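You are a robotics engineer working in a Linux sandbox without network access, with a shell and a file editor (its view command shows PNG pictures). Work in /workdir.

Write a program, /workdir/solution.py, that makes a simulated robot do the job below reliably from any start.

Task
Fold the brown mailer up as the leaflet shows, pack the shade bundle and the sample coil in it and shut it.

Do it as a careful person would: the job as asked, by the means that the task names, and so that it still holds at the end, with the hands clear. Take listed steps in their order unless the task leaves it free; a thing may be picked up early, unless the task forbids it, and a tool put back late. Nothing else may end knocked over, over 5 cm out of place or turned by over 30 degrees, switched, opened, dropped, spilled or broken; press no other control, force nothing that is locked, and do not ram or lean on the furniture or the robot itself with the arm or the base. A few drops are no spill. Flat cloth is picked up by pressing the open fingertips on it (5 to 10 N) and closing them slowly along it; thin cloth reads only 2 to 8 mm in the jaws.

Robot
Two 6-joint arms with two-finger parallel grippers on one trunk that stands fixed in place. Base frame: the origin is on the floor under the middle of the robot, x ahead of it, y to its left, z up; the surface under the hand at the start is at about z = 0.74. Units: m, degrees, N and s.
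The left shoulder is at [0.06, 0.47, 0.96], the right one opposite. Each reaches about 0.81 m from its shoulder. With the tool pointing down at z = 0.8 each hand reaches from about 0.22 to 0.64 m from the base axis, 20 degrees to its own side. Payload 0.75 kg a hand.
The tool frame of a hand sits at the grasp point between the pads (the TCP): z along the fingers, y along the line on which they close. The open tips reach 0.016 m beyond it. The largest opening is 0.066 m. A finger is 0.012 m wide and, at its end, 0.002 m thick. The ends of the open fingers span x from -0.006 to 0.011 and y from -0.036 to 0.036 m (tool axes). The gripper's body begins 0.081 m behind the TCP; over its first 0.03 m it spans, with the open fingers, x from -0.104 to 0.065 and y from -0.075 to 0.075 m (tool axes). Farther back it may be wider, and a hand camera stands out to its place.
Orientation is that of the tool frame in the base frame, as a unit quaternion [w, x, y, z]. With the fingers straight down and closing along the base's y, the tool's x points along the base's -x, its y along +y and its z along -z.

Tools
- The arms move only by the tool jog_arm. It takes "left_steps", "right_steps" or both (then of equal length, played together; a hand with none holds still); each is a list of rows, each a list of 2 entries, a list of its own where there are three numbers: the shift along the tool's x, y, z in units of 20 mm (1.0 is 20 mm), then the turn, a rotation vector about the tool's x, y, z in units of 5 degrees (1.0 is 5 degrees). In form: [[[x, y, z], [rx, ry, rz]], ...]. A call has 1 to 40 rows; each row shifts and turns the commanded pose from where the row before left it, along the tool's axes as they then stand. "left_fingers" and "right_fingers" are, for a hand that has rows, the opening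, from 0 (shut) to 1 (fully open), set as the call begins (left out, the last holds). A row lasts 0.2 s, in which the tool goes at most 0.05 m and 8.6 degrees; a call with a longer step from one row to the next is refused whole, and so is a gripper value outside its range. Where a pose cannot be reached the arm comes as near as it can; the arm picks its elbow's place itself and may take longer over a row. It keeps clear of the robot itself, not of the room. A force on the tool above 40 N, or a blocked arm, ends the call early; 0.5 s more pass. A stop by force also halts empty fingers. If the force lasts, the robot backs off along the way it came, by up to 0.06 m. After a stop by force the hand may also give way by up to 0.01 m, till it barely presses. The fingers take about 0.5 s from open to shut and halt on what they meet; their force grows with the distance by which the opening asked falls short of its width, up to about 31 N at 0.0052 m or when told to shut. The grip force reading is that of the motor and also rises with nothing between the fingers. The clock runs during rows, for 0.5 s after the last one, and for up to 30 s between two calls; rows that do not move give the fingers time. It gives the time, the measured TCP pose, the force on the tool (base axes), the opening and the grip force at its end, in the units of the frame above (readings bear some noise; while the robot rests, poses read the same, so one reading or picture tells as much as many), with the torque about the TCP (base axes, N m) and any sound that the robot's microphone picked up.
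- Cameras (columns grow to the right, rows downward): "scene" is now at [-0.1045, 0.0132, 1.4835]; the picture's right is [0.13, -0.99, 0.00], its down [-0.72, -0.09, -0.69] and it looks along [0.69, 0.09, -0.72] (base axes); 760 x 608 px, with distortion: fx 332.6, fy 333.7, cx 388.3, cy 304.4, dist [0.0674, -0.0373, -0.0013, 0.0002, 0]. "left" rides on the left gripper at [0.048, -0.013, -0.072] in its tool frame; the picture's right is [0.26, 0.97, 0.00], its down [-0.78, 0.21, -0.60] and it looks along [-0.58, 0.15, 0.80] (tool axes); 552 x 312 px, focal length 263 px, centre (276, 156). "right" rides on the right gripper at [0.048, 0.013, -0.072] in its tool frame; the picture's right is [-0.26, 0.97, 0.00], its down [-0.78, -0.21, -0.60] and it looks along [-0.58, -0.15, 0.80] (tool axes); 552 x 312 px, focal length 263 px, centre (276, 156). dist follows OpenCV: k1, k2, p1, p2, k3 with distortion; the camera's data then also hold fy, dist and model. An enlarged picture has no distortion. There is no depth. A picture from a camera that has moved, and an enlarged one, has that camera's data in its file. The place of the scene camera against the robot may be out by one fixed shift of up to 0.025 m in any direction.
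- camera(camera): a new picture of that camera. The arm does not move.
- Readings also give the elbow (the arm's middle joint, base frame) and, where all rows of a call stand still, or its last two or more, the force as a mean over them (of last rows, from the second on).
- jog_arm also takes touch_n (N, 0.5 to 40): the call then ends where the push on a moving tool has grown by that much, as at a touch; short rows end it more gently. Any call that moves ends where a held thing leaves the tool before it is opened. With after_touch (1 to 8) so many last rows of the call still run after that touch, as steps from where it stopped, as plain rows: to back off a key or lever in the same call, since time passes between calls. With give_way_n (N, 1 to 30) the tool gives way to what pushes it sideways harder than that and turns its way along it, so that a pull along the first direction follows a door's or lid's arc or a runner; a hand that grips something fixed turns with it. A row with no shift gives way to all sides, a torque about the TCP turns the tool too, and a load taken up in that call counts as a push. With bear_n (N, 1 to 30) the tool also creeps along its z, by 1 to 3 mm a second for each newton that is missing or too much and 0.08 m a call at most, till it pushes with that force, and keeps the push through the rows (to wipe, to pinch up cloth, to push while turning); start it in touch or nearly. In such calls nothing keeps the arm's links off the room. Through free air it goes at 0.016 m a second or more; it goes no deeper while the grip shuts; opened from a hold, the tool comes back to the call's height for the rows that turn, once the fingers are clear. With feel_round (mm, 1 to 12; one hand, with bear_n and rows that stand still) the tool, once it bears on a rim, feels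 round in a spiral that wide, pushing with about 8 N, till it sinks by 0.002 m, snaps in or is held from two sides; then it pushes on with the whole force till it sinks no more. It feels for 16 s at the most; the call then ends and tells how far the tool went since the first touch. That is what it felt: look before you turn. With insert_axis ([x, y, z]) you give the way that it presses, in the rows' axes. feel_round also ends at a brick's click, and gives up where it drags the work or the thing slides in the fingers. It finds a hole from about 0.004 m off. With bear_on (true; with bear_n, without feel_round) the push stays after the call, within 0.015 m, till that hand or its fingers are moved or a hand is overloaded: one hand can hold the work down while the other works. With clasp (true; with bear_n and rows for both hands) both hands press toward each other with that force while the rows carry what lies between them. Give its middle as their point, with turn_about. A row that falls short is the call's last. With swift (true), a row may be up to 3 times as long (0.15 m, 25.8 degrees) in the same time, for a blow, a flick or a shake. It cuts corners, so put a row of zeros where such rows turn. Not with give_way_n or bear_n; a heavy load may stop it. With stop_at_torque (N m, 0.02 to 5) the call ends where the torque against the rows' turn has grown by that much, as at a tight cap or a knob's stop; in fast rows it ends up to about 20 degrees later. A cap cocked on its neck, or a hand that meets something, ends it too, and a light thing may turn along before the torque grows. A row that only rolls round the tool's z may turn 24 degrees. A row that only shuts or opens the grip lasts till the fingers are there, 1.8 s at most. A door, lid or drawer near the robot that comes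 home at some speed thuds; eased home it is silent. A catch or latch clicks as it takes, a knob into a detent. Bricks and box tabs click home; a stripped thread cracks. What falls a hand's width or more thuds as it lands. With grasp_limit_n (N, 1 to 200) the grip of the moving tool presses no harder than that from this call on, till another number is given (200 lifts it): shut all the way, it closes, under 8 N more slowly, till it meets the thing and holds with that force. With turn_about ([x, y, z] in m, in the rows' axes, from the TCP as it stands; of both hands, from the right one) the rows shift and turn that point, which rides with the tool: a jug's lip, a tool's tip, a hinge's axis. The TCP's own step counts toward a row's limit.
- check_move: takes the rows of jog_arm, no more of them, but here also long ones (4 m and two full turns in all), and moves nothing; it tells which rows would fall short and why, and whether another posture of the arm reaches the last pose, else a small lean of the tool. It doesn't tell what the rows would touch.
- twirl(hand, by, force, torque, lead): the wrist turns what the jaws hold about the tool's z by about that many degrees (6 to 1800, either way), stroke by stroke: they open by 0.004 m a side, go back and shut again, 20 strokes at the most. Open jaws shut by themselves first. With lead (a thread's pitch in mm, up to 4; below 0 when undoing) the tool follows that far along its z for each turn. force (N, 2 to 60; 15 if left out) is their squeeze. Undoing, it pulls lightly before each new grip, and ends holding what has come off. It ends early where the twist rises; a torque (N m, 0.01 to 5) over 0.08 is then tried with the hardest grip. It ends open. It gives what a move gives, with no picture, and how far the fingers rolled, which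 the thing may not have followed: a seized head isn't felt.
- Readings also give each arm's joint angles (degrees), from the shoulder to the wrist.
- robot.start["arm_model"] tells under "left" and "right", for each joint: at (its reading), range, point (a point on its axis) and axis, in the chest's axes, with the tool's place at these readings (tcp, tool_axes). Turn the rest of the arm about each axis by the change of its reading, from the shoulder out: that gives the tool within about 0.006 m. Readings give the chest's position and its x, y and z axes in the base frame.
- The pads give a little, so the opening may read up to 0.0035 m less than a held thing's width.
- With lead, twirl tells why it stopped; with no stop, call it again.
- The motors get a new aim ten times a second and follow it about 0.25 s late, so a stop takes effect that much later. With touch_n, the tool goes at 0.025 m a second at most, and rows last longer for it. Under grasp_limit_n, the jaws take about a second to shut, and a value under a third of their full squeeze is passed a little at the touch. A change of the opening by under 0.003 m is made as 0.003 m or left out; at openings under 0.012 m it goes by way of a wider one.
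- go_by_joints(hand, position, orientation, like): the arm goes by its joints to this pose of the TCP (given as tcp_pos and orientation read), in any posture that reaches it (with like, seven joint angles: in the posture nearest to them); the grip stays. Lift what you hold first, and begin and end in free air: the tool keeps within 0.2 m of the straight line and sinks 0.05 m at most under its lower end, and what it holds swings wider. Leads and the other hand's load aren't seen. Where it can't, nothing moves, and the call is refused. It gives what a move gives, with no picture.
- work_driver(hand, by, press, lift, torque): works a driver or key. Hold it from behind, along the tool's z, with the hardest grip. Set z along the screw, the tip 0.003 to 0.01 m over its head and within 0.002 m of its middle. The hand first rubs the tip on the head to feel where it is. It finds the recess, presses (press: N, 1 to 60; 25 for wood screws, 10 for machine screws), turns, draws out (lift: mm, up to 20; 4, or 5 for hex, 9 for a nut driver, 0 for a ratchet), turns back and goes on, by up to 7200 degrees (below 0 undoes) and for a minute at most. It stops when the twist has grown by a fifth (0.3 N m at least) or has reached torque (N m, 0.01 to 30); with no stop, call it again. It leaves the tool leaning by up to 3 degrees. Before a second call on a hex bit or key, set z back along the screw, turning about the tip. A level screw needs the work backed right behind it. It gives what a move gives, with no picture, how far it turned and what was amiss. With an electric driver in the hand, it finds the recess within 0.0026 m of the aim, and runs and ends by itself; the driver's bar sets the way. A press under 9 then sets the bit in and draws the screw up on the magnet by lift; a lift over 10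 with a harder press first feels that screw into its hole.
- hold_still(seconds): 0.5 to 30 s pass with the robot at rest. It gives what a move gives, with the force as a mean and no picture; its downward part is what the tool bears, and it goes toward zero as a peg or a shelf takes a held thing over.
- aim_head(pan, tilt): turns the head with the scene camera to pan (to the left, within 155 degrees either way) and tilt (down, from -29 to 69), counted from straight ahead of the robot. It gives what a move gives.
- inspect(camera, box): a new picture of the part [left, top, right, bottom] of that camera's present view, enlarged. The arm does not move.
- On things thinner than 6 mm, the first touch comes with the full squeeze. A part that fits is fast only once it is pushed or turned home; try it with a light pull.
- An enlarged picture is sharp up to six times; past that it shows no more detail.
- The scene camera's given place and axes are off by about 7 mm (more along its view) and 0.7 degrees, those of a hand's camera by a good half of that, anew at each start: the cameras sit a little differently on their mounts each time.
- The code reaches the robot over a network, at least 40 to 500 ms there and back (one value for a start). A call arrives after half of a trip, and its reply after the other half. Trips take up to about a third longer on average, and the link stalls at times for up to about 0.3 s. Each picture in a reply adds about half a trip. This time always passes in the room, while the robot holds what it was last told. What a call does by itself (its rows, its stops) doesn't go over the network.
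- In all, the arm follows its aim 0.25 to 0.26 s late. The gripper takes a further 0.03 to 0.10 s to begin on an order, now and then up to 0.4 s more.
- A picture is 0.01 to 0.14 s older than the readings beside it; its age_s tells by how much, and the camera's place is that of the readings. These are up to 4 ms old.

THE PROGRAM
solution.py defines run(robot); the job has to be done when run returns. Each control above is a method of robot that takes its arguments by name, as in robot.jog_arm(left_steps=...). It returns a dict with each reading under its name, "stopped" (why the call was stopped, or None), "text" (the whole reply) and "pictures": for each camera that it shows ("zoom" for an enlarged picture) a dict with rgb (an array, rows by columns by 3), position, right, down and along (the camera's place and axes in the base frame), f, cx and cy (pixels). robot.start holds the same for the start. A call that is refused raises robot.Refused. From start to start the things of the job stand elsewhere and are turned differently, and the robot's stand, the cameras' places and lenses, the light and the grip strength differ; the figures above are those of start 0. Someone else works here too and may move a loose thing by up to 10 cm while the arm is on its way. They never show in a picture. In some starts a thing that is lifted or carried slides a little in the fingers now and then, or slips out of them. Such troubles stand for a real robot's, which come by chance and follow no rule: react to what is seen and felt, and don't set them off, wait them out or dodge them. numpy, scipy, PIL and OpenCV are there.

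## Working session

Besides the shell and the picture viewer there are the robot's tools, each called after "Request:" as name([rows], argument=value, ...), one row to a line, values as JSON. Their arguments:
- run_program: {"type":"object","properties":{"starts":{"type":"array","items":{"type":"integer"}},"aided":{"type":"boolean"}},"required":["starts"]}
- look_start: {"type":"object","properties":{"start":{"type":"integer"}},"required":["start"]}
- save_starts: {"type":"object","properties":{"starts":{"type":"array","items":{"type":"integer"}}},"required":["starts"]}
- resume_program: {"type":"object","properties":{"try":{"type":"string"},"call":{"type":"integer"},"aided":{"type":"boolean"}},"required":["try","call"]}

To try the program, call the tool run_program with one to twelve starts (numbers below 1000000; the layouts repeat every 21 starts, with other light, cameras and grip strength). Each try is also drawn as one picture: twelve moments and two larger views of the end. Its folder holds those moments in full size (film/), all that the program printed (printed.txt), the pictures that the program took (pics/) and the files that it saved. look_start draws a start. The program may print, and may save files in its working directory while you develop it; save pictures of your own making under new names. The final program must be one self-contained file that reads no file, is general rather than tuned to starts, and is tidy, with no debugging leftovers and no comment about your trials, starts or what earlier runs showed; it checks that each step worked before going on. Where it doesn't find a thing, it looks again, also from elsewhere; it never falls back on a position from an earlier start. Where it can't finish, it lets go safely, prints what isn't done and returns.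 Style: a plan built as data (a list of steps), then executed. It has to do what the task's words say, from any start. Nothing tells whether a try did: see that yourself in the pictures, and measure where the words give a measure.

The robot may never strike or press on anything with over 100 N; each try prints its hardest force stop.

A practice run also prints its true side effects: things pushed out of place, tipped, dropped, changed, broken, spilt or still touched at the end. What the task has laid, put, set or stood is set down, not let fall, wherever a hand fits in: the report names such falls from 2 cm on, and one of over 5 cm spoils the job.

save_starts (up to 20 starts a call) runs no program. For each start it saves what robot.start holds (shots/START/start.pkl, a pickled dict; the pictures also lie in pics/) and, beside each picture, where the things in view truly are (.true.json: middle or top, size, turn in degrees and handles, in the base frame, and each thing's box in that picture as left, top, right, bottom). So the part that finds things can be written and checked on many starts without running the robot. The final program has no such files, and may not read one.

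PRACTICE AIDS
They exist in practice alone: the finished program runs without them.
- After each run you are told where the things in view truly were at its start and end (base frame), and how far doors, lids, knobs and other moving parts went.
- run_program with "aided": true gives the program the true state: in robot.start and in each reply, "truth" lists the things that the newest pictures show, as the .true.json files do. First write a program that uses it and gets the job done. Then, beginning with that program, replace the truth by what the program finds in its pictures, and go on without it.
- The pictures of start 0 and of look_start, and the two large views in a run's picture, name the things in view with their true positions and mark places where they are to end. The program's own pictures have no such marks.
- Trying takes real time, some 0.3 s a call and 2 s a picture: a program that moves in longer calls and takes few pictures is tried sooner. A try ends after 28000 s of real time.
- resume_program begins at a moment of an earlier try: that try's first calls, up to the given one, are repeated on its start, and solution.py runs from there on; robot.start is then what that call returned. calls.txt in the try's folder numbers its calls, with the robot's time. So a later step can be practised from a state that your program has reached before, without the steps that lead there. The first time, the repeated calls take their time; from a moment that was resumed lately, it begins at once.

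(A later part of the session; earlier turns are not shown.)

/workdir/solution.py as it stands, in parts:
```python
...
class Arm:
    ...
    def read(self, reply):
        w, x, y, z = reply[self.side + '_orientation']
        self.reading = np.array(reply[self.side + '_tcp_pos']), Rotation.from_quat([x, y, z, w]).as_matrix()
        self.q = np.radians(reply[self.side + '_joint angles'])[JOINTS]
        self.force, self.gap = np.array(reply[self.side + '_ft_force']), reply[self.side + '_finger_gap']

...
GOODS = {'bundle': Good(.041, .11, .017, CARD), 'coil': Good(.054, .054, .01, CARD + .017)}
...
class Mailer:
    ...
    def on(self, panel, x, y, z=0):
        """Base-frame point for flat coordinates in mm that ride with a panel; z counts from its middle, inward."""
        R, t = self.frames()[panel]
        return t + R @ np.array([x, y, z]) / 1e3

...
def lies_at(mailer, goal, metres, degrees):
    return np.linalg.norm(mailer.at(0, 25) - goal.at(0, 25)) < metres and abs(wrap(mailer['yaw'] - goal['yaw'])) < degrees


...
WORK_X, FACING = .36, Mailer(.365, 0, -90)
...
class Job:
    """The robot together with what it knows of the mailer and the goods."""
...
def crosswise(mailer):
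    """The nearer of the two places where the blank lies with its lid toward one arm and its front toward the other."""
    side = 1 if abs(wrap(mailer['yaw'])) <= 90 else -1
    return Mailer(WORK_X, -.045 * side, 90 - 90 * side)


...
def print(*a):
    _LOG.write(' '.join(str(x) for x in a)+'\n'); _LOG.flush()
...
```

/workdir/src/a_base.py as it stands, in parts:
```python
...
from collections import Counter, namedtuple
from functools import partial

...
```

```bash
cd /workdir; cp -r src dev/src_091; cat > src/g_plan.py <<'EOF'
# ---------------------------------------------------------------- the plan

Step = namedtuple('Step', 'stage goal act details done tries', defaults=(4,))


def make_plan(job):
    """The steps in the leaflet's order. A step names its goal, the act that achieves it, and how that is checked."""
    left, right = job.left, job.right

    def past(panel, angle):
        return lambda: job.mailer[panel] > angle

    def noted(fact):
        return lambda: fact in job.done

    def packed(name):
        return lambda: name in job.packed

    def lies_crosswise():
        return job.mailer['front'] > 30 or lies_at(job.mailer, crosswise(job.mailer), .012, 6)

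    def faces_robot():
        return job.holder or lies_at(job.mailer, FACING, .04, 12)

    def back_upright():
        return job.mailer['back'] > (82 if 'nudged' in job.done else 87.5) or job.mailer['right outer'] > 80

    def rolled(arm):
        return lambda: (job.done & {f'rolled {arm.side}', f'locked {arm.side}'} and job.mailer[f'{arm.side} outer'] > 80
                        and job.mailer[f'{arm.side} top'] + job.mailer[f'{arm.side} inner'] > 168)

    plan = [Step('survey', 'find the blank', find_blank, (), lambda: job.mailer),
            Step('survey', 'calibrate the arms', calibrate, (), lambda: job.mounts)]
    plan += [Step('walls', f'move the {name} out of the way', make_room, (name,), noted(f'room for {name}'), 6) for name in GOODS]
    plan += [Step('walls', 'lay the blank crosswise', slide_blank, (), lies_crosswise, 10),
             Step('walls', 'fold up the front wall', raise_front, (), past('front', 55)),
             Step('walls', 'lift the back wall', lift_back, (), past('back', 30)),
             Step('walls', 'fold up the back wall', raise_back, (), past('back', 78)),
             Step('sides', 'turn the mailer to face the robot', face_robot, (), faces_robot)]
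    plan += [Step('sides', f'fold in the {arm.side} {wall} ear', fold_ear, (arm, wall), past(f'{arm.side} {wall} ear', 60))
             for arm in (left, right) for wall in ('front', 'back')]
    plan += [Step('sides', 'set the back wall upright', right_back, (), back_upright, 8)]
    for arm in (right, left):
        plan += [Step('sides', f'roll the {arm.side} side wall over', roll_side, (arm,), rolled(arm), 6),
                 Step('sides', f'lock the {arm.side} side wall', seat_side, (arm,), noted(f'locked {arm.side}'))]
    plan += [Step('goods', 'set the mailer in place for packing', face_robot, (), faces_robot)]
    plan += [Step('goods', f'pack the {name}', pack, (name,), packed(name)) for name in GOODS]
    plan += [Step('flaps', 'set the mailer in place for its flaps', face_robot, (), faces_robot),
             Step('flaps', 'fold the tuck flap', fold_tuck, (right,), past('tuck', 50))]
    for arm in (right, left):
        plan += [Step('flaps', f'fold the {arm.side} wing', fold_wing, (arm,), past(f'{arm.side} wing', 50)),
                 Step('flaps', f'crease the {arm.side} wing', crease_wing, (arm,), past(f'{arm.side} wing', 87))]
    return plan + [Step('lid', 'shut the lid', shut_lid, (left,), past('lid', 86))]


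def attempt(goal, act, *arguments):
    """Carries out an act and tells whether it ran through."""
    try:
        act(*arguments)
    except (Trouble, np.linalg.LinAlgError, ValueError) as trouble:
        print(f'Could not {goal}: {trouble}')
        return False
    return True


def carry_out(job, step):
    """Does a step and looks at the outcome. Tells whether the robot is still able to go on."""
    if attempt(step.goal, step.act, job, *step.details) and attempt('see the outcome', review, job):
        return True
    return any(attempt('get the hands clear', recover, job) for _ in range(3))


def complete(job, steps):
    """Works on the first of the steps that does not hold until all do. Returns the step that it gave up on, if any."""
    tries = Counter()
    while True:
        step = next((step for step in steps if not step.done()), None)
        if step is None or tries[step.goal] == step.tries or not carry_out(job, step):
            return step
        tries[step.goal] += 1


def run(robot):
    job = Job(robot)
    plan = make_plan(job)
    for _, steps in groupby(plan, lambda step: step.stage):
        failed = complete(job, list(steps))
        if failed:
            attempt('get the hands clear', recover, job)
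            print('Not done: ' + '; '.join(step.goal for step in plan[plan.index(failed):]) + '.')
            return
    print('The mailer is folded, packed and shut.')
EOF
sed -i 's/^from functools import partial/from functools import partial\nfrom itertools import groupby/' src/a_base.py
cat > dev/final.sh <<'EOF'
#!/bin/bash
cd /workdir; cat src/[a-g]_*.py > solution.py; python3 -m pyflakes solution.py 2>/dev/null; python3 -c "import ast;ast.parse(open('solution.py').read())"; awk 'length>140{print FILENAME":"NR": "length}' solution.py; wc -l solution.py
EOF
chmod +x dev/final.sh; dev/final.sh; grep -n -B3 -A1 '^# -----' solution.py | head -60
```

```text
solution.py:317: 145
solution.py:920: 142
solution.py:1145: 141
solution.py:1244: 144
solution.py:1261: 142
solution.py:1312: 143
1485 solution.py
54-    return np.column_stack([np.cross(y, z), y, z])
55-
56-
57:# ---------------------------------------------------------------- arms
58-
--
297-        self.play({arm: [] for arm in openings}, openings, 4 if limit == 200 else 8, grasp_limit_n=limit)
298-
299-
300:# ---------------------------------------------------------------- the mailer
301-
--
411-        return np.degrees(np.arctan2((point - self.point) @ UP, (point - self.point) @ self.out))
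412-
413-
414:# ---------------------------------------------------------------- seeing
415-
--
729-    return Sighting(np.array([x / 1e3, y / 1e3, floor]), angle + 90 * (sides[1] > sides[0]), whole)
730-
731-
732:# ---------------------------------------------------------------- the job
733-
--
806-        raise Trouble(f'the {name} is nowhere to be seen')
807-
808-
809:# ---------------------------------------------------------------- steps
810-
--
1391-        job.look()
1392-
1393-
1394:# ---------------------------------------------------------------- the plan
1395-
```

```bash
cd /workdir; awk 'length>130{print NR": "length": "$0}' solution.py
```

```text
317: 145:     wing = [(82.2, 113.6), (88, 114), (97, 116.7), (105.7, 122.3), (115.3, 131.5), (123.4, 141.9), (131.8, 154.6), (131.8, 185.3), (82.2, 202.9)]
323: 134:         'tuck': ('lid', (0, 210), (0, 1), mirrored([(77.5, 210), (77.5, 242), (74, 252), (68.6, 257.6), (62.4, 260.5), (56, 261.7)]))}
546: 135:         shown = (sample(paint(mailer, camera, True), probes)[:, 0] == OWNERS) & ((points - camera['position']) @ camera['along'] > .03)
567: 135:         edges, hold = [Edges(mailer, picture, camera, reach) for picture, camera in zip(pictures, cameras)], max(prior * reach, 3) ** 2
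640: 140:               (35, 30, 45), (51, 43, 66), (65, 20, 30), (70, 45, 45), (70, 55, 85), (88, 50, 50), (88, 55, 95), (90, 79, 101), (90, 88, 91)]
778: 134:         half = np.minimum(self.scene['f'] * width / 2 / np.linalg.norm(middle - self.scene['position']) * np.array([1, .8]), size / 2)
802: 139:             for take in (partial(self.zoom, (.42, 0, TABLE), 1.25), *(partial(self.hand_picture, arm) for arm in (self.left, self.right))):
891: 133:         ways[arm] = [(track[0] + UP * .01, R), (track[0], R, -10 * UP), *drag, (track[-1] + UP * .005, R), (track[-1] + UP * .08, R)]
919: 137:         job.rig.move({arm: [(crease.at(0, length + 10, 10), R), (crease.at(0, length + 6), R), (crease.at(0, length + 6), R, -down * UP)]
920: 142:                       + [(crease.at(0, length), R, -z * UP - x * out) for z, x in ((down, 14), (down + 7, 7), (down, 14), (4, force))]}, .008)
991: 136:     job.rig.move({worker: [pinch(a, np.interp(a, (45, 100), (50, 77)), np.interp(a, (0, 30), (158.5, 152))) for a in range(20, 101, 10)]
1145: 141:         job.rig.move({arm: [(crease.at(outer, 70, -22), hand(38)), (crease.at(outer, 48, -5), hand(38)), (crease.at(80, 46, -2), hand(33))]})
1208: 136:         R, arm.point = grasp_axes(arm, seen.spot + UP * .007, (way, -way) if name == 'bundle' else ((0, -arm.sign, 0), (-1, 0, 0))), TIP
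1244: 144:     places = np.array([seen.spot[:2]] + [(x, np.copysign(y, seen.spot[1])) for x in np.arange(.48, .57, .01) for y in np.arange(.28, .41, .01)])
1261: 142:     job.rig.move({arm: [(m.at(-190 * arm.sign, -15, 24), R), (m.at(-180 * arm.sign, -15, 86), R), (m.at(0, -5, 86), R), (m.at(0, 1, 75), R)]})
1312: 143:     job.rig.move({arm: [(spot(100, 4) - m.along('lid', 0, .015), R), (spot(70, 4), R, m.way(-1.5 * s, 0)), (spot(47), R, m.way(-s, 0))]}, .012)
1360: 132:     job.rig.move({arm: [(on_lid(84, 30), R, -8 * UP), (on_lid(90, 30), R, -12 * UP), (on_lid(92, 30), R, -20 * UP)]}, .005, pause=5)
```

Request:
run_program(starts=[100,101,102,103,104,105,106,107,108,109], aided=false)

```text
start 100: the program ran to its end; ended at 1123 s after 414 calls; force stops 0; side effects: none; picture: runs/092_start100/film.png
truly, at the start (base frame, m): brown mailer middle [0.428, 0.073, 0.741], turned 89.0 degrees; shade bundle middle [0.321, -0.32, 0.748], turned -51.0 degrees; brown mailer inside top [0.424, 0.073, 0.743], turned 89.0 degrees; sample coil middle [0.399, 0.38, 0.749], turned -148.0 degrees; brown mailer right inner wall middle [0.432, 0.26, 0.741], turned to -0.0 degrees (shut 90.0, open 0.0); brown mailer right wall top middle [0.431, 0.228, 0.741], turned to -0.0 degrees (shut 90.0, open 0.0); brown mailer right outer wall middle [0.431, 0.196, 0.741], turned to -0.0 degrees (shut 90.0, open 0.0); brown mailer right back ear middle [0.351, 0.186, 0.741], turned to 0.0 degrees (shut 90.0, open 0.0); brown mailer right front ear middle [0.51, 0.184, 0.741], turned to -0.0 degrees (shut 90.0, open 0.0); brown mailer right lid wing middle [0.27, 0.179, 0.741], turned to 0.0 degrees (shut 90.0, open 0.0); brown mailer back wall middle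 [0.347, 0.074, 0.741], turned to -0.0 degrees (shut 90.0, open 0.0); brown mailer left back ear middle [0.347, -0.038, 0.741], turned to 0.0 degrees (shut 90.0, open 0.0); brown mailer lid middle [0.268, 0.075, 0.741], turned to -0.0 degrees (shut 90.0, open 0.0); brown mailer front wall middle [0.509, 0.071, 0.741], turned to 0.0 degrees (shut 90.0, open 0.0); brown mailer left inner wall middle [0.425, -0.115, 0.741], turned to -0.0 degrees (shut 90.0, open 0.0); brown mailer left wall top middle [0.426, -0.083, 0.741], turned to -0.0 degrees (shut 90.0, open 0.0)
truly, at the end (base frame, m): brown mailer middle [0.364, -0.01, 0.742], turned -90.0 degrees; sample coil middle [0.366, -0.004, 0.769], turned -56.0 degrees; brown mailer right wall top middle [0.364, -0.1, 0.8], turned to 94.9 degrees (shut 90.0, open 0.0); brown mailer left wall top middle [0.364, 0.081, 0.801], turned to 88.0 degrees (shut 90.0, open 0.0); brown mailer right outer wall middle [0.364, -0.103, 0.771], turned to 89.6 degrees (shut 90.0, open 0.0); brown mailer right front ear middle [0.334, -0.1, 0.77], turned to 89.4 degrees (shut 90.0, open 0.0); brown mailer right inner wall middle [0.364, -0.096, 0.771], turned to 84.4 degrees (shut 90.0, open 0.0); brown mailer right lid wing middle [0.365, -0.088, 0.777], turned to 99.4 degrees (shut 90.0, open 0.0); brown mailer left outer wall middle [0.364, 0.084, 0.771], turned to 89.5 degrees (shut 90.0, open 0.0); brown mailer left front ear middle [0.335, 0.081, 0.77], turned to 89.4 degrees (shut 90.0, open 0.0); brown mailer left inner wall middle [0.364, 0.077, 0.772], turned to 91.3 degrees (shut 90.0, open 0.0); brown mailer left lid wing middle [0.365, 0.069, 0.777], turned to 99.3 degrees (shut 90.0, open 0.0); brown mailer lid middle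 [0.364, -0.01, 0.798], turned to 91.4 degrees (shut 90.0, open 0.0); brown mailer front wall middle [0.312, -0.009, 0.771], turned to 89.1 degrees (shut 90.0, open 0.0); brown mailer tuck flap middle [0.315, -0.009, 0.77], turned to 88.2 degrees (shut 90.0, open 0.0); brown mailer back wall middle [0.415, -0.01, 0.771], turned to 91.3 degrees (shut 90.0, open 0.0)
truly, parts that move: brown mailer right inner wall turns from 90 (shut) to 0 (open) degrees: -0 at the start, -0 to 111.8 on the way, 84.4 at the end; brown mailer right wall top turns from 90 (shut) to 0 (open) degrees: -0 at the start, -0.1 to 98.8 on the way, 94.9 at the end; brown mailer right outer wall turns from 90 (shut) to 0 (open) degrees: -0 at the start, -0 to 90.4 on the way, 89.6 at the end; brown mailer right back ear turns from 90 (shut) to 0 (open) degrees: 0 at the start, -70.7 to 159.4 on the way, 89.5 at the end; brown mailer right front ear turns from 90 (shut) to 0 (open) degrees: -0 at the start, -24.6 to 154.9 on the way, 89.4 at the end; brown mailer right lid wing turns from 90 (shut) to 0 (open) degrees: 0 at the start, -20.4 to 172 on the way, 99.4 at the end; brown mailer back wall turns from 90 (shut) to 0 (open) degrees: -0 at the start, -0.6 to 158.6 on the way, 91.3 at the end; brown mailer left back ear turns from 90 (shut) to 0 (open) degrees: 0 at the start, -70.7 to 159 on the way, 89.5 at the end
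The mailer is folded, packed and shut.

start 101: the program ran to its end; ended at 1066 s after 406 calls; force stops 0; side effects: none; picture: runs/092_start101/film.png
truly, at the start (base frame, m): brown mailer middle [0.398, 0.115, 0.741], turned -87.0 degrees; shade bundle middle [0.34, -0.301, 0.748], turned 80.0 degrees; brown mailer inside top [0.402, 0.115, 0.743], turned -87.0 degrees; sample coil middle [0.516, 0.324, 0.749], turned 1.0 degrees; brown mailer left inner wall middle [0.386, 0.302, 0.741], turned to -0.0 degrees (shut 90.0, open 0.0); brown mailer left wall top middle [0.388, 0.27, 0.741], turned to -0.0 degrees (shut 90.0, open 0.0); brown mailer right front ear middle [0.325, -0.002, 0.741], turned to -0.0 degrees (shut 90.0, open 0.0); brown mailer right wall top middle [0.407, -0.041, 0.741], turned to -0.0 degrees (shut 90.0, open 0.0); brown mailer right inner wall middle [0.409, -0.073, 0.741], turned to -0.0 degrees (shut 90.0, open 0.0); brown mailer right outer wall middle [0.405, -0.008, 0.741], turned to -0.0 degrees (shut 90.0, open 0.0); brown mailer left outer wall middle [0.39, 0.237, 0.741], turned to -0.0 degrees (shut 90.0, open 0.0); brown mailer left back ear middle [0.47, 0.232, 0.741], turned to 0.0 degrees (shut 90.0, open 0.0); brown mailer left lid wing middle [0.552, 0.228, 0.741], turned to 0.0 degrees (shut 90.0, open 0.0); brown mailer left front ear middle [0.311, 0.222, 0.741], turned to -0.0 degrees (shut 90.0, open 0.0); brown mailer right back ear middle [0.484, 0.007, 0.741], turned to 0.0 degrees (shut 90.0, open 0.0); brown mailer front wall middle [0.317, 0.11, 0.741], turned to 0.0 degrees (shut 90.0, open 0.0)
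truly, at the end (base frame, m): brown mailer middle [0.352, 0.0, 0.741], turned -90.0 degrees; sample coil middle [0.355, 0.001, 0.769], turned 92.0 degrees; brown mailer right wall top middle [0.353, -0.09, 0.8], turned to 94.2 degrees (shut 90.0, open 0.0); brown mailer left wall top middle [0.352, 0.09, 0.801], turned to 88.2 degrees (shut 90.0, open 0.0); brown mailer right outer wall middle [0.353, -0.094, 0.771], turned to 89.5 degrees (shut 90.0, open 0.0); brown mailer left outer wall middle [0.352, 0.094, 0.771], turned to 89.5 degrees (shut 90.0, open 0.0); brown mailer right front ear middle [0.324, -0.09, 0.77], turned to 89.4 degrees (shut 90.0, open 0.0); brown mailer left front ear middle [0.322, 0.09, 0.77], turned to 89.4 degrees (shut 90.0, open 0.0); brown mailer right inner wall middle [0.353, -0.086, 0.771], turned to 85.1 degrees (shut 90.0, open 0.0); brown mailer left inner wall middle [0.352, 0.086, 0.772], turned to 91.1 degrees (shut 90.0, open 0.0); brown mailer right lid wing middle [0.354, -0.079, 0.777], turned to 99.3 degrees (shut 90.0, open 0.0); brown mailer left lid wing middle [0.353, 0.079, 0.777], turned to 99.3 degrees (shut 90.0, open 0.0); brown mailer lid middle [0.353, 0.0, 0.798], turned to 91.4 degrees (shut 90.0, open 0.0); brown mailer front wall middle [0.3, 0.0, 0.771], turned to 89.1 degrees (shut 90.0, open 0.0); brown mailer tuck flap middle [0.303, 0.0, 0.77], turned to 88.2 degrees (shut 90.0, open 0.0); brown mailer back wall middle [0.403, 0.0, 0.771], turned to 91.3 degrees (shut 90.0, open 0.0)
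truly, parts that move: brown mailer left inner wall turns from 90 (shut) to 0 (open) degrees: -0 at the start, -0 to 109.5 on the way, 91.1 at the end; brown mailer left wall top turns from 90 (shut) to 0 (open) degrees: -0 at the start, -0 to 99.2 on the way, 88.2 at the end; brown mailer right front ear turns from 90 (shut) to 0 (open) degrees: -0 at the start, -26.5 to 158.2 on the way, 89.4 at the end; brown mailer right wall top turns from 90 (shut) to 0 (open) degrees: -0 at the start, -0 to 98.8 on the way, 94.2 at the end; brown mailer right inner wall turns from 90 (shut) to 0 (open) degrees: -0 at the start, -0 to 109.6 on the way, 85.1 at the end; brown mailer right outer wall turns from 90 (shut) to 0 (open) degrees: -0 at the start, -0 to 90.5 on the way, 89.5 at the end; brown mailer left outer wall turns from 90 (shut) to 0 (open) degrees: -0 at the start, -0 to 90.4 on the way, 89.5 at the end; brown mailer left back ear turns from 90 (shut) to 0 (open) degrees: 0 at the start, -71.5 to 157.5 on the way, 89.5 at the end
The mailer is folded, packed and shut.

start 102: the program ran to its end; ended at 1155 s after 428 calls; force stops 0; side effects: mailer right roll is still touched; picture: runs/092_start102/film.png
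truly, at the start (base frame, m): brown mailer middle [0.365, -0.017, 0.741], turned 138.0 degrees; shade bundle middle [0.504, -0.343, 0.748], turned 154.0 degrees; brown mailer inside top [0.363, -0.02, 0.743], turned 138.0 degrees; sample coil middle [0.425, 0.289, 0.749], turned 170.0 degrees; brown mailer left back ear middle [0.396, -0.151, 0.741], turned to 0.0 degrees (shut 90.0, open 0.0); brown mailer left lid wing middle [0.335, -0.206, 0.741], turned to 0.0 degrees (shut 90.0, open 0.0); brown mailer right front ear middle [0.335, 0.117, 0.741], turned to -0.0 degrees (shut 90.0, open 0.0); brown mailer front wall middle [0.419, 0.043, 0.741], turned to 0.0 degrees (shut 90.0, open 0.0); brown mailer left outer wall middle [0.457, -0.099, 0.741], turned to -0.0 degrees (shut 90.0, open 0.0); brown mailer back wall middle [0.311, -0.077, 0.741], turned to -0.0 degrees (shut 90.0, open 0.0); brown mailer lid middle [0.258, -0.137, 0.741], turned to -0.0 degrees (shut 90.0, open 0.0); brown mailer left wall top middle [0.481, -0.121, 0.741], turned to -0.0 degrees (shut 90.0, open 0.0); brown mailer left inner wall middle [0.505, -0.142, 0.741], turned to -0.0 degrees (shut 90.0, open 0.0); brown mailer right outer wall middle [0.274, 0.065, 0.741], turned to -0.0 degrees (shut 90.0, open 0.0); brown mailer right wall top middle [0.249, 0.087, 0.741], turned to -0.0 degrees (shut 90.0, open 0.0); brown mailer tuck flap middle [0.208, -0.193, 0.741], turned to -0.0 degrees (shut 90.0, open 0.0)
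truly, at the end (base frame, m): brown mailer middle [0.288, -0.448, 0.872], turned -149.0 degrees; brown mailer inside top [0.289, -0.452, 0.872], turned -149.0 degrees; sample coil middle [0.328, -0.464, 0.823], turned -127.0 degrees; brown mailer right wall top middle [0.324, -0.464, 0.973], turned to 79.2 degrees (shut 90.0, open 0.0); brown mailer right outer wall middle [0.294, -0.463, 0.969], turned to 89.6 degrees (shut 90.0, open 0.0); brown mailer lid middle [0.345, -0.451, 0.886], turned to 89.9 degrees (shut 90.0, open 0.0); brown mailer front wall middle [0.316, -0.398, 0.887], turned to 89.6 degrees (shut 90.0, open 0.0); brown mailer left wall top middle [0.367, -0.437, 0.8], turned to 87.8 degrees (shut 90.0, open 0.0); brown mailer left outer wall middle [0.339, -0.436, 0.79], turned to 89.5 degrees (shut 90.0, open 0.0)
truly, parts that move: brown mailer left back ear turns from 90 (shut) to 0 (open) degrees: 0 at the start, -73.7 to 159 on the way, 89.4 at the end; brown mailer left lid wing turns from 90 (shut) to 0 (open) degrees: 0 at the start, -1.6 to 172 on the way, 88.9 at the end; brown mailer right front ear turns from 90 (shut) to 0 (open) degrees: -0 at the start, -18.8 to 154 on the way, 89.4 at the end; brown mailer front wall turns from 90 (shut) to 0 (open) degrees: 0 at the start, 0 to 143.1 on the way, 89.6 at the end; brown mailer left outer wall turns from 90 (shut) to 0 (open) degrees: -0 at the start, -0 to 90.4 on the way, 89.5 at the end; brown mailer back wall turns from 90 (shut) to 0 (open) degrees: -0 at the start, -0.5 to 159.6 on the way, 90.6 at the end; brown mailer lid turns from 90 (shut) to 0 (open) degrees: -0 at the start, -76.9 to 91.4 on the way, 89.9 at the end; brown mailer left wall top turns from 90 (shut)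 to 0 (open) degrees: -0 at the start, -0 to 98.7 on the way, 87.8 at the end
Could not see the outcome: the mailer is not recognised
Could not get the hands clear: the mailer is not recognised
Could not get the hands clear: the mailer is not recognised
Could not get the hands clear: the mailer is not recognised
Could not get the hands clear: the mailer is not recognised
Not done: shut the lid.

start 103: the program ran to its end; ended at 1012 s after 407 calls; force stops 0; side effects: none; picture: runs/092_start103/film.png
truly, at the start (base frame, m): brown mailer middle [0.38, -0.117, 0.741], turned -133.0 degrees; shade bundle middle [0.4, -0.409, 0.748], turned -52.0 degrees; brown mailer inside top [0.383, -0.119, 0.743], turned -133.0 degrees; sample coil middle [0.401, 0.346, 0.749], turned 3.0 degrees; brown mailer left front ear middle [0.4, 0.02, 0.741], turned to -0.0 degrees (shut 90.0, open 0.0); brown mailer front wall middle [0.322, -0.061, 0.741], turned to 0.0 degrees (shut 90.0, open 0.0); brown mailer left outer wall middle [0.465, -0.027, 0.741], turned to -0.0 degrees (shut 90.0, open 0.0); brown mailer left wall top middle [0.487, -0.003, 0.741], turned to -0.0 degrees (shut 90.0, open 0.0); brown mailer right back ear middle [0.361, -0.253, 0.741], turned to 0.0 degrees (shut 90.0, open 0.0); brown mailer left inner wall middle [0.509, 0.02, 0.741], turned to -0.0 degrees (shut 90.0, open 0.0); brown mailer right outer wall middle [0.296, -0.206, 0.741], turned to -0.0 degrees (shut 90.0, open 0.0); brown mailer right wall top middle [0.274, -0.23, 0.741], turned to -0.0 degrees (shut 90.0, open 0.0); brown mailer right inner wall middle [0.252, -0.254, 0.741], turned to -0.0 degrees (shut 90.0, open 0.0); brown mailer right lid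 wing middle [0.427, -0.302, 0.741], turned to 0.0 degrees (shut 90.0, open 0.0); brown mailer back wall middle [0.44, -0.172, 0.741], turned to -0.0 degrees (shut 90.0, open 0.0); brown mailer right front ear middle [0.245, -0.144, 0.741], turned to -0.0 degrees (shut 90.0, open 0.0)
truly, at the end (base frame, m): brown mailer middle [0.365, 0.001, 0.741], turned -90.0 degrees; sample coil middle [0.366, 0.003, 0.769], turned 94.0 degrees; brown mailer left wall top middle [0.365, 0.091, 0.801], turned to 88.5 degrees (shut 90.0, open 0.0); brown mailer right wall top middle [0.364, -0.089, 0.801], turned to 88.4 degrees (shut 90.0, open 0.0); brown mailer left outer wall middle [0.365, 0.094, 0.771], turned to 89.5 degrees (shut 90.0, open 0.0); brown mailer right outer wall middle [0.364, -0.093, 0.771], turned to 89.5 degrees (shut 90.0, open 0.0); brown mailer left front ear middle [0.336, 0.091, 0.77], turned to 89.4 degrees (shut 90.0, open 0.0); brown mailer right front ear middle [0.335, -0.089, 0.77], turned to 89.4 degrees (shut 90.0, open 0.0); brown mailer left inner wall middle [0.365, 0.087, 0.772], turned to 90.8 degrees (shut 90.0, open 0.0); brown mailer right inner wall middle [0.364, -0.086, 0.772], turned to 90.9 degrees (shut 90.0, open 0.0); brown mailer left lid wing middle [0.366, 0.079, 0.777], turned to 99.3 degrees (shut 90.0, open 0.0); brown mailer right lid wing middle [0.366, -0.078, 0.777], turned to 99.3 degrees (shut 90.0, open 0.0); brown mailer lid middle [0.365, 0.001, 0.798], turned to 91.4 degrees (shut 90.0, open 0.0); brown mailer front wall middle [0.313, 0.001, 0.771], turned to 89.1 degrees (shut 90.0, open 0.0); brown mailer tuck flap middle [0.316, 0.001, 0.77], turned to 88.2 degrees (shut 90.0, open 0.0); brown mailer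 back wall middle [0.416, 0.001, 0.771], turned to 91.3 degrees (shut 90.0, open 0.0)
truly, parts that move: brown mailer left front ear turns from 90 (shut) to 0 (open) degrees: -0 at the start, -19.8 to 154.5 on the way, 89.4 at the end; brown mailer front wall turns from 90 (shut) to 0 (open) degrees: 0 at the start, 0 to 143.4 on the way, 89.1 at the end; brown mailer left outer wall turns from 90 (shut) to 0 (open) degrees: -0 at the start, -0 to 90.5 on the way, 89.5 at the end; brown mailer left wall top turns from 90 (shut) to 0 (open) degrees: -0 at the start, -0 to 99.2 on the way, 88.5 at the end; brown mailer right back ear turns from 90 (shut) to 0 (open) degrees: 0 at the start, -71.6 to 163.8 on the way, 89.5 at the end; brown mailer left inner wall turns from 90 (shut) to 0 (open) degrees: -0 at the start, -0 to 110.9 on the way, 90.8 at the end; brown mailer right outer wall turns from 90 (shut) to 0 (open) degrees: -0 at the start, -0 to 90.5 on the way, 89.5 at the end; brown mailer right wall top turns from 90 (shut) to 0 (open) degrees: -0 at the start, -0 to 98.2 on the way, 88.4 at the end
The mailer is folded, packed and shut.

start 104: the program ran to its end; ended at 1046 s after 372 calls; force stops 0; side effects: none; picture: runs/092_start104/film.png
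truly, at the start (base frame, m): brown mailer middle [0.437, 0.093, 0.741], turned 116.0 degrees; shade bundle middle [0.542, -0.272, 0.748], turned 63.0 degrees; brown mailer inside top [0.433, 0.091, 0.743], turned 116.0 degrees; sample coil middle [0.589, 0.289, 0.749], turned 139.0 degrees; brown mailer left lid wing middle [0.337, -0.07, 0.741], turned to 0.0 degrees (shut 90.0, open 0.0); brown mailer tuck flap middle [0.224, -0.01, 0.741], turned to -0.0 degrees (shut 90.0, open 0.0); brown mailer lid middle [0.292, 0.023, 0.741], turned to -0.0 degrees (shut 90.0, open 0.0); brown mailer left back ear middle [0.414, -0.043, 0.741], turned to 0.0 degrees (shut 90.0, open 0.0); brown mailer right wall top middle [0.369, 0.233, 0.741], turned to 0.0 degrees (shut 90.0, open 0.0); brown mailer right inner wall middle [0.355, 0.262, 0.741], turned to 0.0 degrees (shut 90.0, open 0.0); brown mailer right outer wall middle [0.383, 0.204, 0.741], turned to -0.0 degrees (shut 90.0, open 0.0); brown mailer back wall middle [0.364, 0.058, 0.741], turned to -0.0 degrees (shut 90.0, open 0.0); brown mailer right back ear middle [0.316, 0.16, 0.741], turned to 0.0 degrees (shut 90.0, open 0.0); brown mailer right front ear middle [0.459, 0.229, 0.741], turned to -0.0 degrees (shut 90.0, open 0.0); brown mailer right lid wing middle [0.247, 0.116, 0.741], turned to 0.0 degrees (shut 90.0, open 0.0); brown mailer left outer wall middle [0.49, -0.018, 0.741], turned to -0.0 degrees (shut 90.0, open 0.0)
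truly, at the end (base frame, m): brown mailer middle [0.359, 0.006, 0.741], turned -88.0 degrees; sample coil middle [0.36, 0.009, 0.769], turned -129.0 degrees; brown mailer left wall top middle [0.355, 0.096, 0.801], turned to 89.7 degrees (shut 90.0, open 0.0); brown mailer right wall top middle [0.363, -0.085, 0.8], turned to 94.2 degrees (shut 90.0, open 0.0); brown mailer left outer wall middle [0.355, 0.099, 0.771], turned to 89.5 degrees (shut 90.0, open 0.0); brown mailer right outer wall middle [0.363, -0.088, 0.771], turned to 89.6 degrees (shut 90.0, open 0.0); brown mailer right front ear middle [0.333, -0.086, 0.77], turned to 89.4 degrees (shut 90.0, open 0.0); brown mailer left front ear middle [0.326, 0.094, 0.77], turned to 89.4 degrees (shut 90.0, open 0.0); brown mailer left inner wall middle [0.355, 0.092, 0.772], turned to 89.6 degrees (shut 90.0, open 0.0); brown mailer right inner wall middle [0.362, -0.081, 0.771], turned to 85.1 degrees (shut 90.0, open 0.0); brown mailer left lid wing middle [0.356, 0.084, 0.777], turned to 99.5 degrees (shut 90.0, open 0.0); brown mailer right lid wing middle [0.363, -0.073, 0.777], turned to 99.6 degrees (shut 90.0, open 0.0); brown mailer lid middle [0.359, 0.006, 0.798], turned to 91.4 degrees (shut 90.0, open 0.0); brown mailer front wall middle [0.307, 0.003, 0.771], turned to 89.1 degrees (shut 90.0, open 0.0); brown mailer tuck flap middle [0.31, 0.003, 0.77], turned to 88.2 degrees (shut 90.0, open 0.0); brown mailer back wall middle [0.41, 0.008, 0.771], turned to 91.3 degrees (shut 90.0, open 0.0)
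truly, parts that move: brown mailer left lid wing turns from 90 (shut) to 0 (open) degrees: 0 at the start, -0.4 to 172 on the way, 99.5 at the end; brown mailer tuck flap turns from 90 (shut) to 0 (open) degrees: -0 at the start, -0 to 116.8 on the way, 88.2 at the end; brown mailer lid turns from 90 (shut) to 0 (open) degrees: -0 at the start, -72.4 to 91.4 on the way, 91.4 at the end; brown mailer left back ear turns from 90 (shut) to 0 (open) degrees: 0 at the start, -66.8 to 162.4 on the way, 89.5 at the end; brown mailer right wall top turns from 90 (shut) to 0 (open) degrees: 0 at the start, -0.1 to 98.5 on the way, 94.2 at the end; brown mailer right inner wall turns from 90 (shut) to 0 (open) degrees: 0 at the start, 0 to 109.3 on the way, 85.1 at the end; brown mailer right outer wall turns from 90 (shut) to 0 (open) degrees: -0 at the start, -0.2 to 90.4 on the way, 89.6 at the end; brown mailer back wall turns from 90 (shut) to 0 (open) degrees: -0 at the start, -0.6 to 157.4 on the way, 91.3 at the end
The mailer is folded, packed and shut.

start 105: the program ran to its end; ended at 59 s after 47 calls; force stops 0; side effects: none; picture: runs/092_start105/film.png
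truly, at the start (base frame, m): brown mailer middle [0.385, -0.103, 0.741], turned -122.0 degrees; shade bundle middle [0.428, -0.404, 0.748], turned -104.0 degrees; brown mailer inside top [0.388, -0.105, 0.743], turned -122.0 degrees; sample coil middle [0.318, 0.335, 0.749], turned 111.0 degrees; brown mailer right lid wing middle [0.466, -0.276, 0.741], turned to 0.0 degrees (shut 90.0, open 0.0); brown mailer left front ear middle [0.377, 0.035, 0.741], turned to -0.0 degrees (shut 90.0, open 0.0); brown mailer right back ear middle [0.392, -0.24, 0.741], turned to 0.0 degrees (shut 90.0, open 0.0); brown mailer lid middle [0.521, -0.188, 0.741], turned to -0.0 degrees (shut 90.0, open 0.0); brown mailer tuck flap middle [0.585, -0.228, 0.741], turned to -0.0 degrees (shut 90.0, open 0.0); brown mailer left wall top middle [0.468, 0.029, 0.741], turned to -0.0 degrees (shut 90.0, open 0.0); brown mailer left outer wall middle [0.45, 0.002, 0.741], turned to -0.0 degrees (shut 90.0, open 0.0); brown mailer left inner wall middle [0.485, 0.056, 0.741], turned to -0.0 degrees (shut 90.0, open 0.0); brown mailer front wall middle [0.317, -0.06, 0.741], turned to 0.0 degrees (shut 90.0, open 0.0); brown mailer right wall top middle [0.302, -0.234, 0.741], turned to -0.0 degrees (shut 90.0, open 0.0); brown mailer right inner wall middle [0.285, -0.262, 0.741], turned to -0.0 degrees (shut 90.0, open 0.0); brown mailer right outer wall middle [0.319, -0.207, 0.741], turned to -0.0 degrees (shut 90.0, open 0.0)
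truly, at the end (base frame, m): brown mailer middle [0.385, -0.103, 0.741], turned -122.0 degrees; shade bundle middle [0.428, -0.404, 0.748], turned -104.0 degrees; brown mailer inside top [0.388, -0.105, 0.743], turned -122.0 degrees; sample coil middle [0.318, 0.335, 0.749], turned 111.0 degrees; brown mailer right inner wall middle [0.285, -0.262, 0.741], turned to -0.0 degrees (shut 90.0, open 0.0); brown mailer right wall top middle [0.302, -0.234, 0.741], turned to -0.0 degrees (shut 90.0, open 0.0); brown mailer right back ear middle [0.392, -0.24, 0.741], turned to 0.0 degrees (shut 90.0, open 0.0); brown mailer right outer wall middle [0.319, -0.207, 0.741], turned to -0.0 degrees (shut 90.0, open 0.0); brown mailer right lid wing middle [0.466, -0.276, 0.741], turned to 0.0 degrees (shut 90.0, open 0.0); brown mailer right front ear middle [0.258, -0.155, 0.741], turned to -0.0 degrees (shut 90.0, open 0.0); brown mailer back wall middle [0.454, -0.146, 0.741], turned to -0.0 degrees (shut 90.0, open 0.0); brown mailer lid middle [0.521, -0.188, 0.741], turned to -0.0 degrees (shut 90.0, open 0.0); brown mailer front wall middle [0.317, -0.06, 0.741], turned to 0.0 degrees (shut 90.0, open 0.0); brown mailer tuck flap middle [0.585, -0.228, 0.741], turned to -0.0 degrees (shut 90.0, open 0.0); brown mailer left front ear middle [0.377, 0.035, 0.741], turned to -0.0 degrees (shut 90.0, open 0.0); brown mailer left inner wall middle [0.485, 0.056, 0.741], turned to -0.0 degrees (shut 90.0, open 0.0)
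truly, parts that move: brown mailer right lid wing turns from 90 (shut) to 0 (open) degrees: 0 at the start, 0 to 0 on the way, 0 at the end; brown mailer left front ear turns from 90 (shut) to 0 (open) degrees: -0 at the start, -0 to -0 on the way, -0 at the end; brown mailer right back ear turns from 90 (shut) to 0 (open) degrees: 0 at the start, 0 to 0 on the way, 0 at the end; brown mailer lid turns from 90 (shut) to 0 (open) degrees: -0 at the start, -0 to -0 on the way, -0 at the end; brown mailer tuck flap turns from 90 (shut) to 0 (open) degrees: -0 at the start, -0 to -0 on the way, -0 at the end; brown mailer left wall top turns from 90 (shut) to 0 (open) degrees: -0 at the start, -0 to -0 on the way, -0 at the end; brown mailer left outer wall turns from 90 (shut) to 0 (open) degrees: -0 at the start, -0 to -0 on the way, -0 at the end; brown mailer left inner wall turns from 90 (shut) to 0 (open) degrees: -0 at the start, -0 to -0 on the way, -0 at the end
Not done: find the blank; calibrate the arms; move the bundle out of the way; move the coil out of the way; lay the blank crosswise; fold up the front wall; lift the back wall; fold up the back wall; turn the mailer to face the robot; fold in the left front ear; fold in the left back ear; fold in the right front ear; fold in the right back ear; set the back wall upright; roll the right side wall over; lock the right side wall; roll the left side wall over; lock the left side wall; set the mailer in place for packing; pack the bundle; pack the coil; set the mailer in place for its flaps; fold the tuck flap; fold the right wing; crease the right wing; fold the left wing; crease the left wing; shut the lid.

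start 106: the program ran to its end; ended at 1041 s after 414 calls; force stops 0; side effects: none; picture: runs/092_start106/film.png
truly, at the start (base frame, m): brown mailer middle [0.38, 0.037, 0.741], turned -148.0 degrees; shade bundle middle [0.279, -0.205, 0.748], turned 177.0 degrees; brown mailer inside top [0.383, 0.034, 0.743], turned -148.0 degrees; sample coil middle [0.384, 0.309, 0.749], turned 29.0 degrees; brown mailer left front ear middle [0.433, 0.165, 0.741], turned to -0.0 degrees (shut 90.0, open 0.0); brown mailer front wall middle [0.337, 0.105, 0.741], turned to 0.0 degrees (shut 90.0, open 0.0); brown mailer left outer wall middle [0.484, 0.103, 0.741], turned to -0.0 degrees (shut 90.0, open 0.0); brown mailer left wall top middle [0.512, 0.121, 0.741], turned to -0.0 degrees (shut 90.0, open 0.0); brown mailer left inner wall middle [0.539, 0.138, 0.741], turned to -0.0 degrees (shut 90.0, open 0.0); brown mailer right wall top middle [0.249, -0.047, 0.741], turned to -0.0 degrees (shut 90.0, open 0.0); brown mailer right inner wall middle [0.222, -0.064, 0.741], turned to 0.0 degrees (shut 90.0, open 0.0); brown mailer right outer wall middle [0.277, -0.029, 0.741], turned to -0.0 degrees (shut 90.0, open 0.0); brown mailer right back ear middle [0.328, -0.09, 0.741], turned to 0.0 degrees (shut 90.0, open 0.0); brown mailer right front ear middle [0.243, 0.044, 0.741], turned to -0.0 degrees (shut 90.0, open 0.0); brown mailer left back ear middle [0.518, 0.03, 0.741], turned to 0.0 degrees (shut 90.0, open 0.0); brown mailer right lid wing middle [0.379, -0.154, 0.741], turned to 0.0 degrees (shut 90.0, open 0.0)
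truly, at the end (base frame, m): brown mailer middle [0.358, -0.009, 0.741], turned -91.0 degrees; sample coil middle [0.36, -0.003, 0.769], turned 120.0 degrees; brown mailer right wall top middle [0.357, -0.099, 0.8], turned to 94.9 degrees (shut 90.0, open 0.0); brown mailer left wall top middle [0.359, 0.082, 0.801], turned to 88.4 degrees (shut 90.0, open 0.0); brown mailer right outer wall middle [0.357, -0.102, 0.771], turned to 89.6 degrees (shut 90.0, open 0.0); brown mailer right front ear middle [0.327, -0.098, 0.77], turned to 89.4 degrees (shut 90.0, open 0.0); brown mailer right inner wall middle [0.357, -0.095, 0.771], turned to 84.4 degrees (shut 90.0, open 0.0); brown mailer right lid wing middle [0.358, -0.087, 0.777], turned to 99.3 degrees (shut 90.0, open 0.0); brown mailer left outer wall middle [0.359, 0.085, 0.771], turned to 89.5 degrees (shut 90.0, open 0.0); brown mailer left front ear middle [0.329, 0.082, 0.77], turned to 89.4 degrees (shut 90.0, open 0.0); brown mailer left inner wall middle [0.358, 0.078, 0.772], turned to 90.9 degrees (shut 90.0, open 0.0); brown mailer left lid wing middle [0.36, 0.07, 0.777], turned to 99.3 degrees (shut 90.0, open 0.0); brown mailer lid middle [0.358, -0.009, 0.798], turned to 91.4 degrees (shut 90.0, open 0.0); brown mailer front wall middle [0.306, -0.008, 0.771], turned to 89.2 degrees (shut 90.0, open 0.0); brown mailer tuck flap middle [0.309, -0.008, 0.77], turned to 88.2 degrees (shut 90.0, open 0.0); brown mailer back wall middle [0.408, -0.009, 0.771], turned to 91.3 degrees (shut 90.0, open 0.0)
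truly, parts that move: brown mailer left front ear turns from 90 (shut) to 0 (open) degrees: -0 at the start, -23.6 to 154.5 on the way, 89.4 at the end; brown mailer front wall turns from 90 (shut) to 0 (open) degrees: 0 at the start, 0 to 144.8 on the way, 89.2 at the end; brown mailer left outer wall turns from 90 (shut) to 0 (open) degrees: -0 at the start, -0 to 90.4 on the way, 89.5 at the end; brown mailer left wall top turns from 90 (shut) to 0 (open) degrees: -0 at the start, -0 to 98.6 on the way, 88.4 at the end; brown mailer left inner wall turns from 90 (shut) to 0 (open) degrees: -0 at the start, -0 to 111.3 on the way, 90.9 at the end; brown mailer right wall top turns from 90 (shut) to 0 (open) degrees: -0 at the start, -0.1 to 98.6 on the way, 94.9 at the end; brown mailer right inner wall turns from 90 (shut) to 0 (open) degrees: 0 at the start, 0 to 111 on the way, 84.4 at the end; brown mailer right outer wall turns from 90 (shut) to 0 (open) degrees: -0 at the start, -0 to 90.4 on the way, 89.6 at the end
The mailer is folded, packed and shut.

start 107: the program ran to its end; ended at 989 s after 388 calls; force stops 0; side effects: none; picture: runs/092_start107/film.png
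truly, at the start (base frame, m): brown mailer middle [0.341, -0.035, 0.741], turned -90.0 degrees; shade bundle middle [0.622, -0.321, 0.748], turned -50.0 degrees; brown mailer inside top [0.345, -0.035, 0.743], turned -90.0 degrees; sample coil middle [0.448, 0.323, 0.749], turned 30.0 degrees; brown mailer left wall top middle [0.341, 0.121, 0.741], turned to -0.0 degrees (shut 90.0, open 0.0); brown mailer left inner wall middle [0.341, 0.153, 0.741], turned to -0.0 degrees (shut 90.0, open 0.0); brown mailer left outer wall middle [0.341, 0.088, 0.741], turned to -0.0 degrees (shut 90.0, open 0.0); brown mailer right inner wall middle [0.342, -0.223, 0.741], turned to -0.0 degrees (shut 90.0, open 0.0); brown mailer right wall top middle [0.342, -0.191, 0.741], turned to -0.0 degrees (shut 90.0, open 0.0); brown mailer left front ear middle [0.262, 0.077, 0.741], turned to -0.0 degrees (shut 90.0, open 0.0); brown mailer right back ear middle [0.421, -0.147, 0.741], turned to 0.0 degrees (shut 90.0, open 0.0); brown mailer left back ear middle [0.421, 0.078, 0.741], turned to 0.0 degrees (shut 90.0, open 0.0); brown mailer right outer wall middle [0.342, -0.158, 0.741], turned to -0.0 degrees (shut 90.0, open 0.0); brown mailer right lid wing middle [0.502, -0.138, 0.741], turned to 0.0 degrees (shut 90.0, open 0.0); brown mailer front wall middle [0.261, -0.035, 0.741], turned to 0.0 degrees (shut 90.0, open 0.0); brown mailer left lid wing middle [0.502, 0.069, 0.741], turned to 0.0 degrees (shut 90.0, open 0.0)
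truly, at the end (base frame, m): brown mailer middle [0.363, -0.002, 0.741], turned -91.0 degrees; sample coil middle [0.365, 0.001, 0.769], turned 123.0 degrees; brown mailer right wall top middle [0.361, -0.092, 0.8], turned to 94.8 degrees (shut 90.0, open 0.0); brown mailer left wall top middle [0.365, 0.088, 0.801], turned to 88.5 degrees (shut 90.0, open 0.0); brown mailer right outer wall middle [0.361, -0.095, 0.771], turned to 89.6 degrees (shut 90.0, open 0.0); brown mailer right front ear middle [0.331, -0.091, 0.77], turned to 89.4 degrees (shut 90.0, open 0.0); brown mailer left outer wall middle [0.365, 0.092, 0.771], turned to 89.5 degrees (shut 90.0, open 0.0); brown mailer right inner wall middle [0.361, -0.088, 0.771], turned to 84.5 degrees (shut 90.0, open 0.0); brown mailer left front ear middle [0.335, 0.089, 0.77], turned to 89.4 degrees (shut 90.0, open 0.0); brown mailer right lid wing middle [0.362, -0.08, 0.777], turned to 99.4 degrees (shut 90.0, open 0.0); brown mailer left inner wall middle [0.364, 0.084, 0.772], turned to 90.8 degrees (shut 90.0, open 0.0); brown mailer left lid wing middle [0.365, 0.076, 0.777], turned to 99.6 degrees (shut 90.0, open 0.0); brown mailer lid middle [0.363, -0.002, 0.798], turned to 91.4 degrees (shut 90.0, open 0.0); brown mailer front wall middle [0.311, -0.001, 0.771], turned to 89.1 degrees (shut 90.0, open 0.0); brown mailer tuck flap middle [0.314, -0.001, 0.77], turned to 88.2 degrees (shut 90.0, open 0.0); brown mailer back wall middle [0.414, -0.003, 0.771], turned to 91.3 degrees (shut 90.0, open 0.0)
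truly, parts that move: brown mailer left wall top turns from 90 (shut) to 0 (open) degrees: -0 at the start, -0.1 to 98.5 on the way, 88.5 at the end; brown mailer left inner wall turns from 90 (shut) to 0 (open) degrees: -0 at the start, -0 to 111.7 on the way, 90.8 at the end; brown mailer left outer wall turns from 90 (shut) to 0 (open) degrees: -0 at the start, -0 to 90.4 on the way, 89.5 at the end; brown mailer right inner wall turns from 90 (shut) to 0 (open) degrees: -0 at the start, -0 to 110 on the way, 84.5 at the end; brown mailer right wall top turns from 90 (shut) to 0 (open) degrees: -0 at the start, -0 to 98.7 on the way, 94.8 at the end; brown mailer left front ear turns from 90 (shut) to 0 (open) degrees: -0 at the start, -20.3 to 152.9 on the way, 89.4 at the end; brown mailer right back ear turns from 90 (shut) to 0 (open) degrees: 0 at the start, -71.2 to 161.8 on the way, 89.5 at the end; brown mailer left back ear turns from 90 (shut) to 0 (open) degrees: 0 at the start, -71.2 to 161.5 on the way, 89.5 at the end
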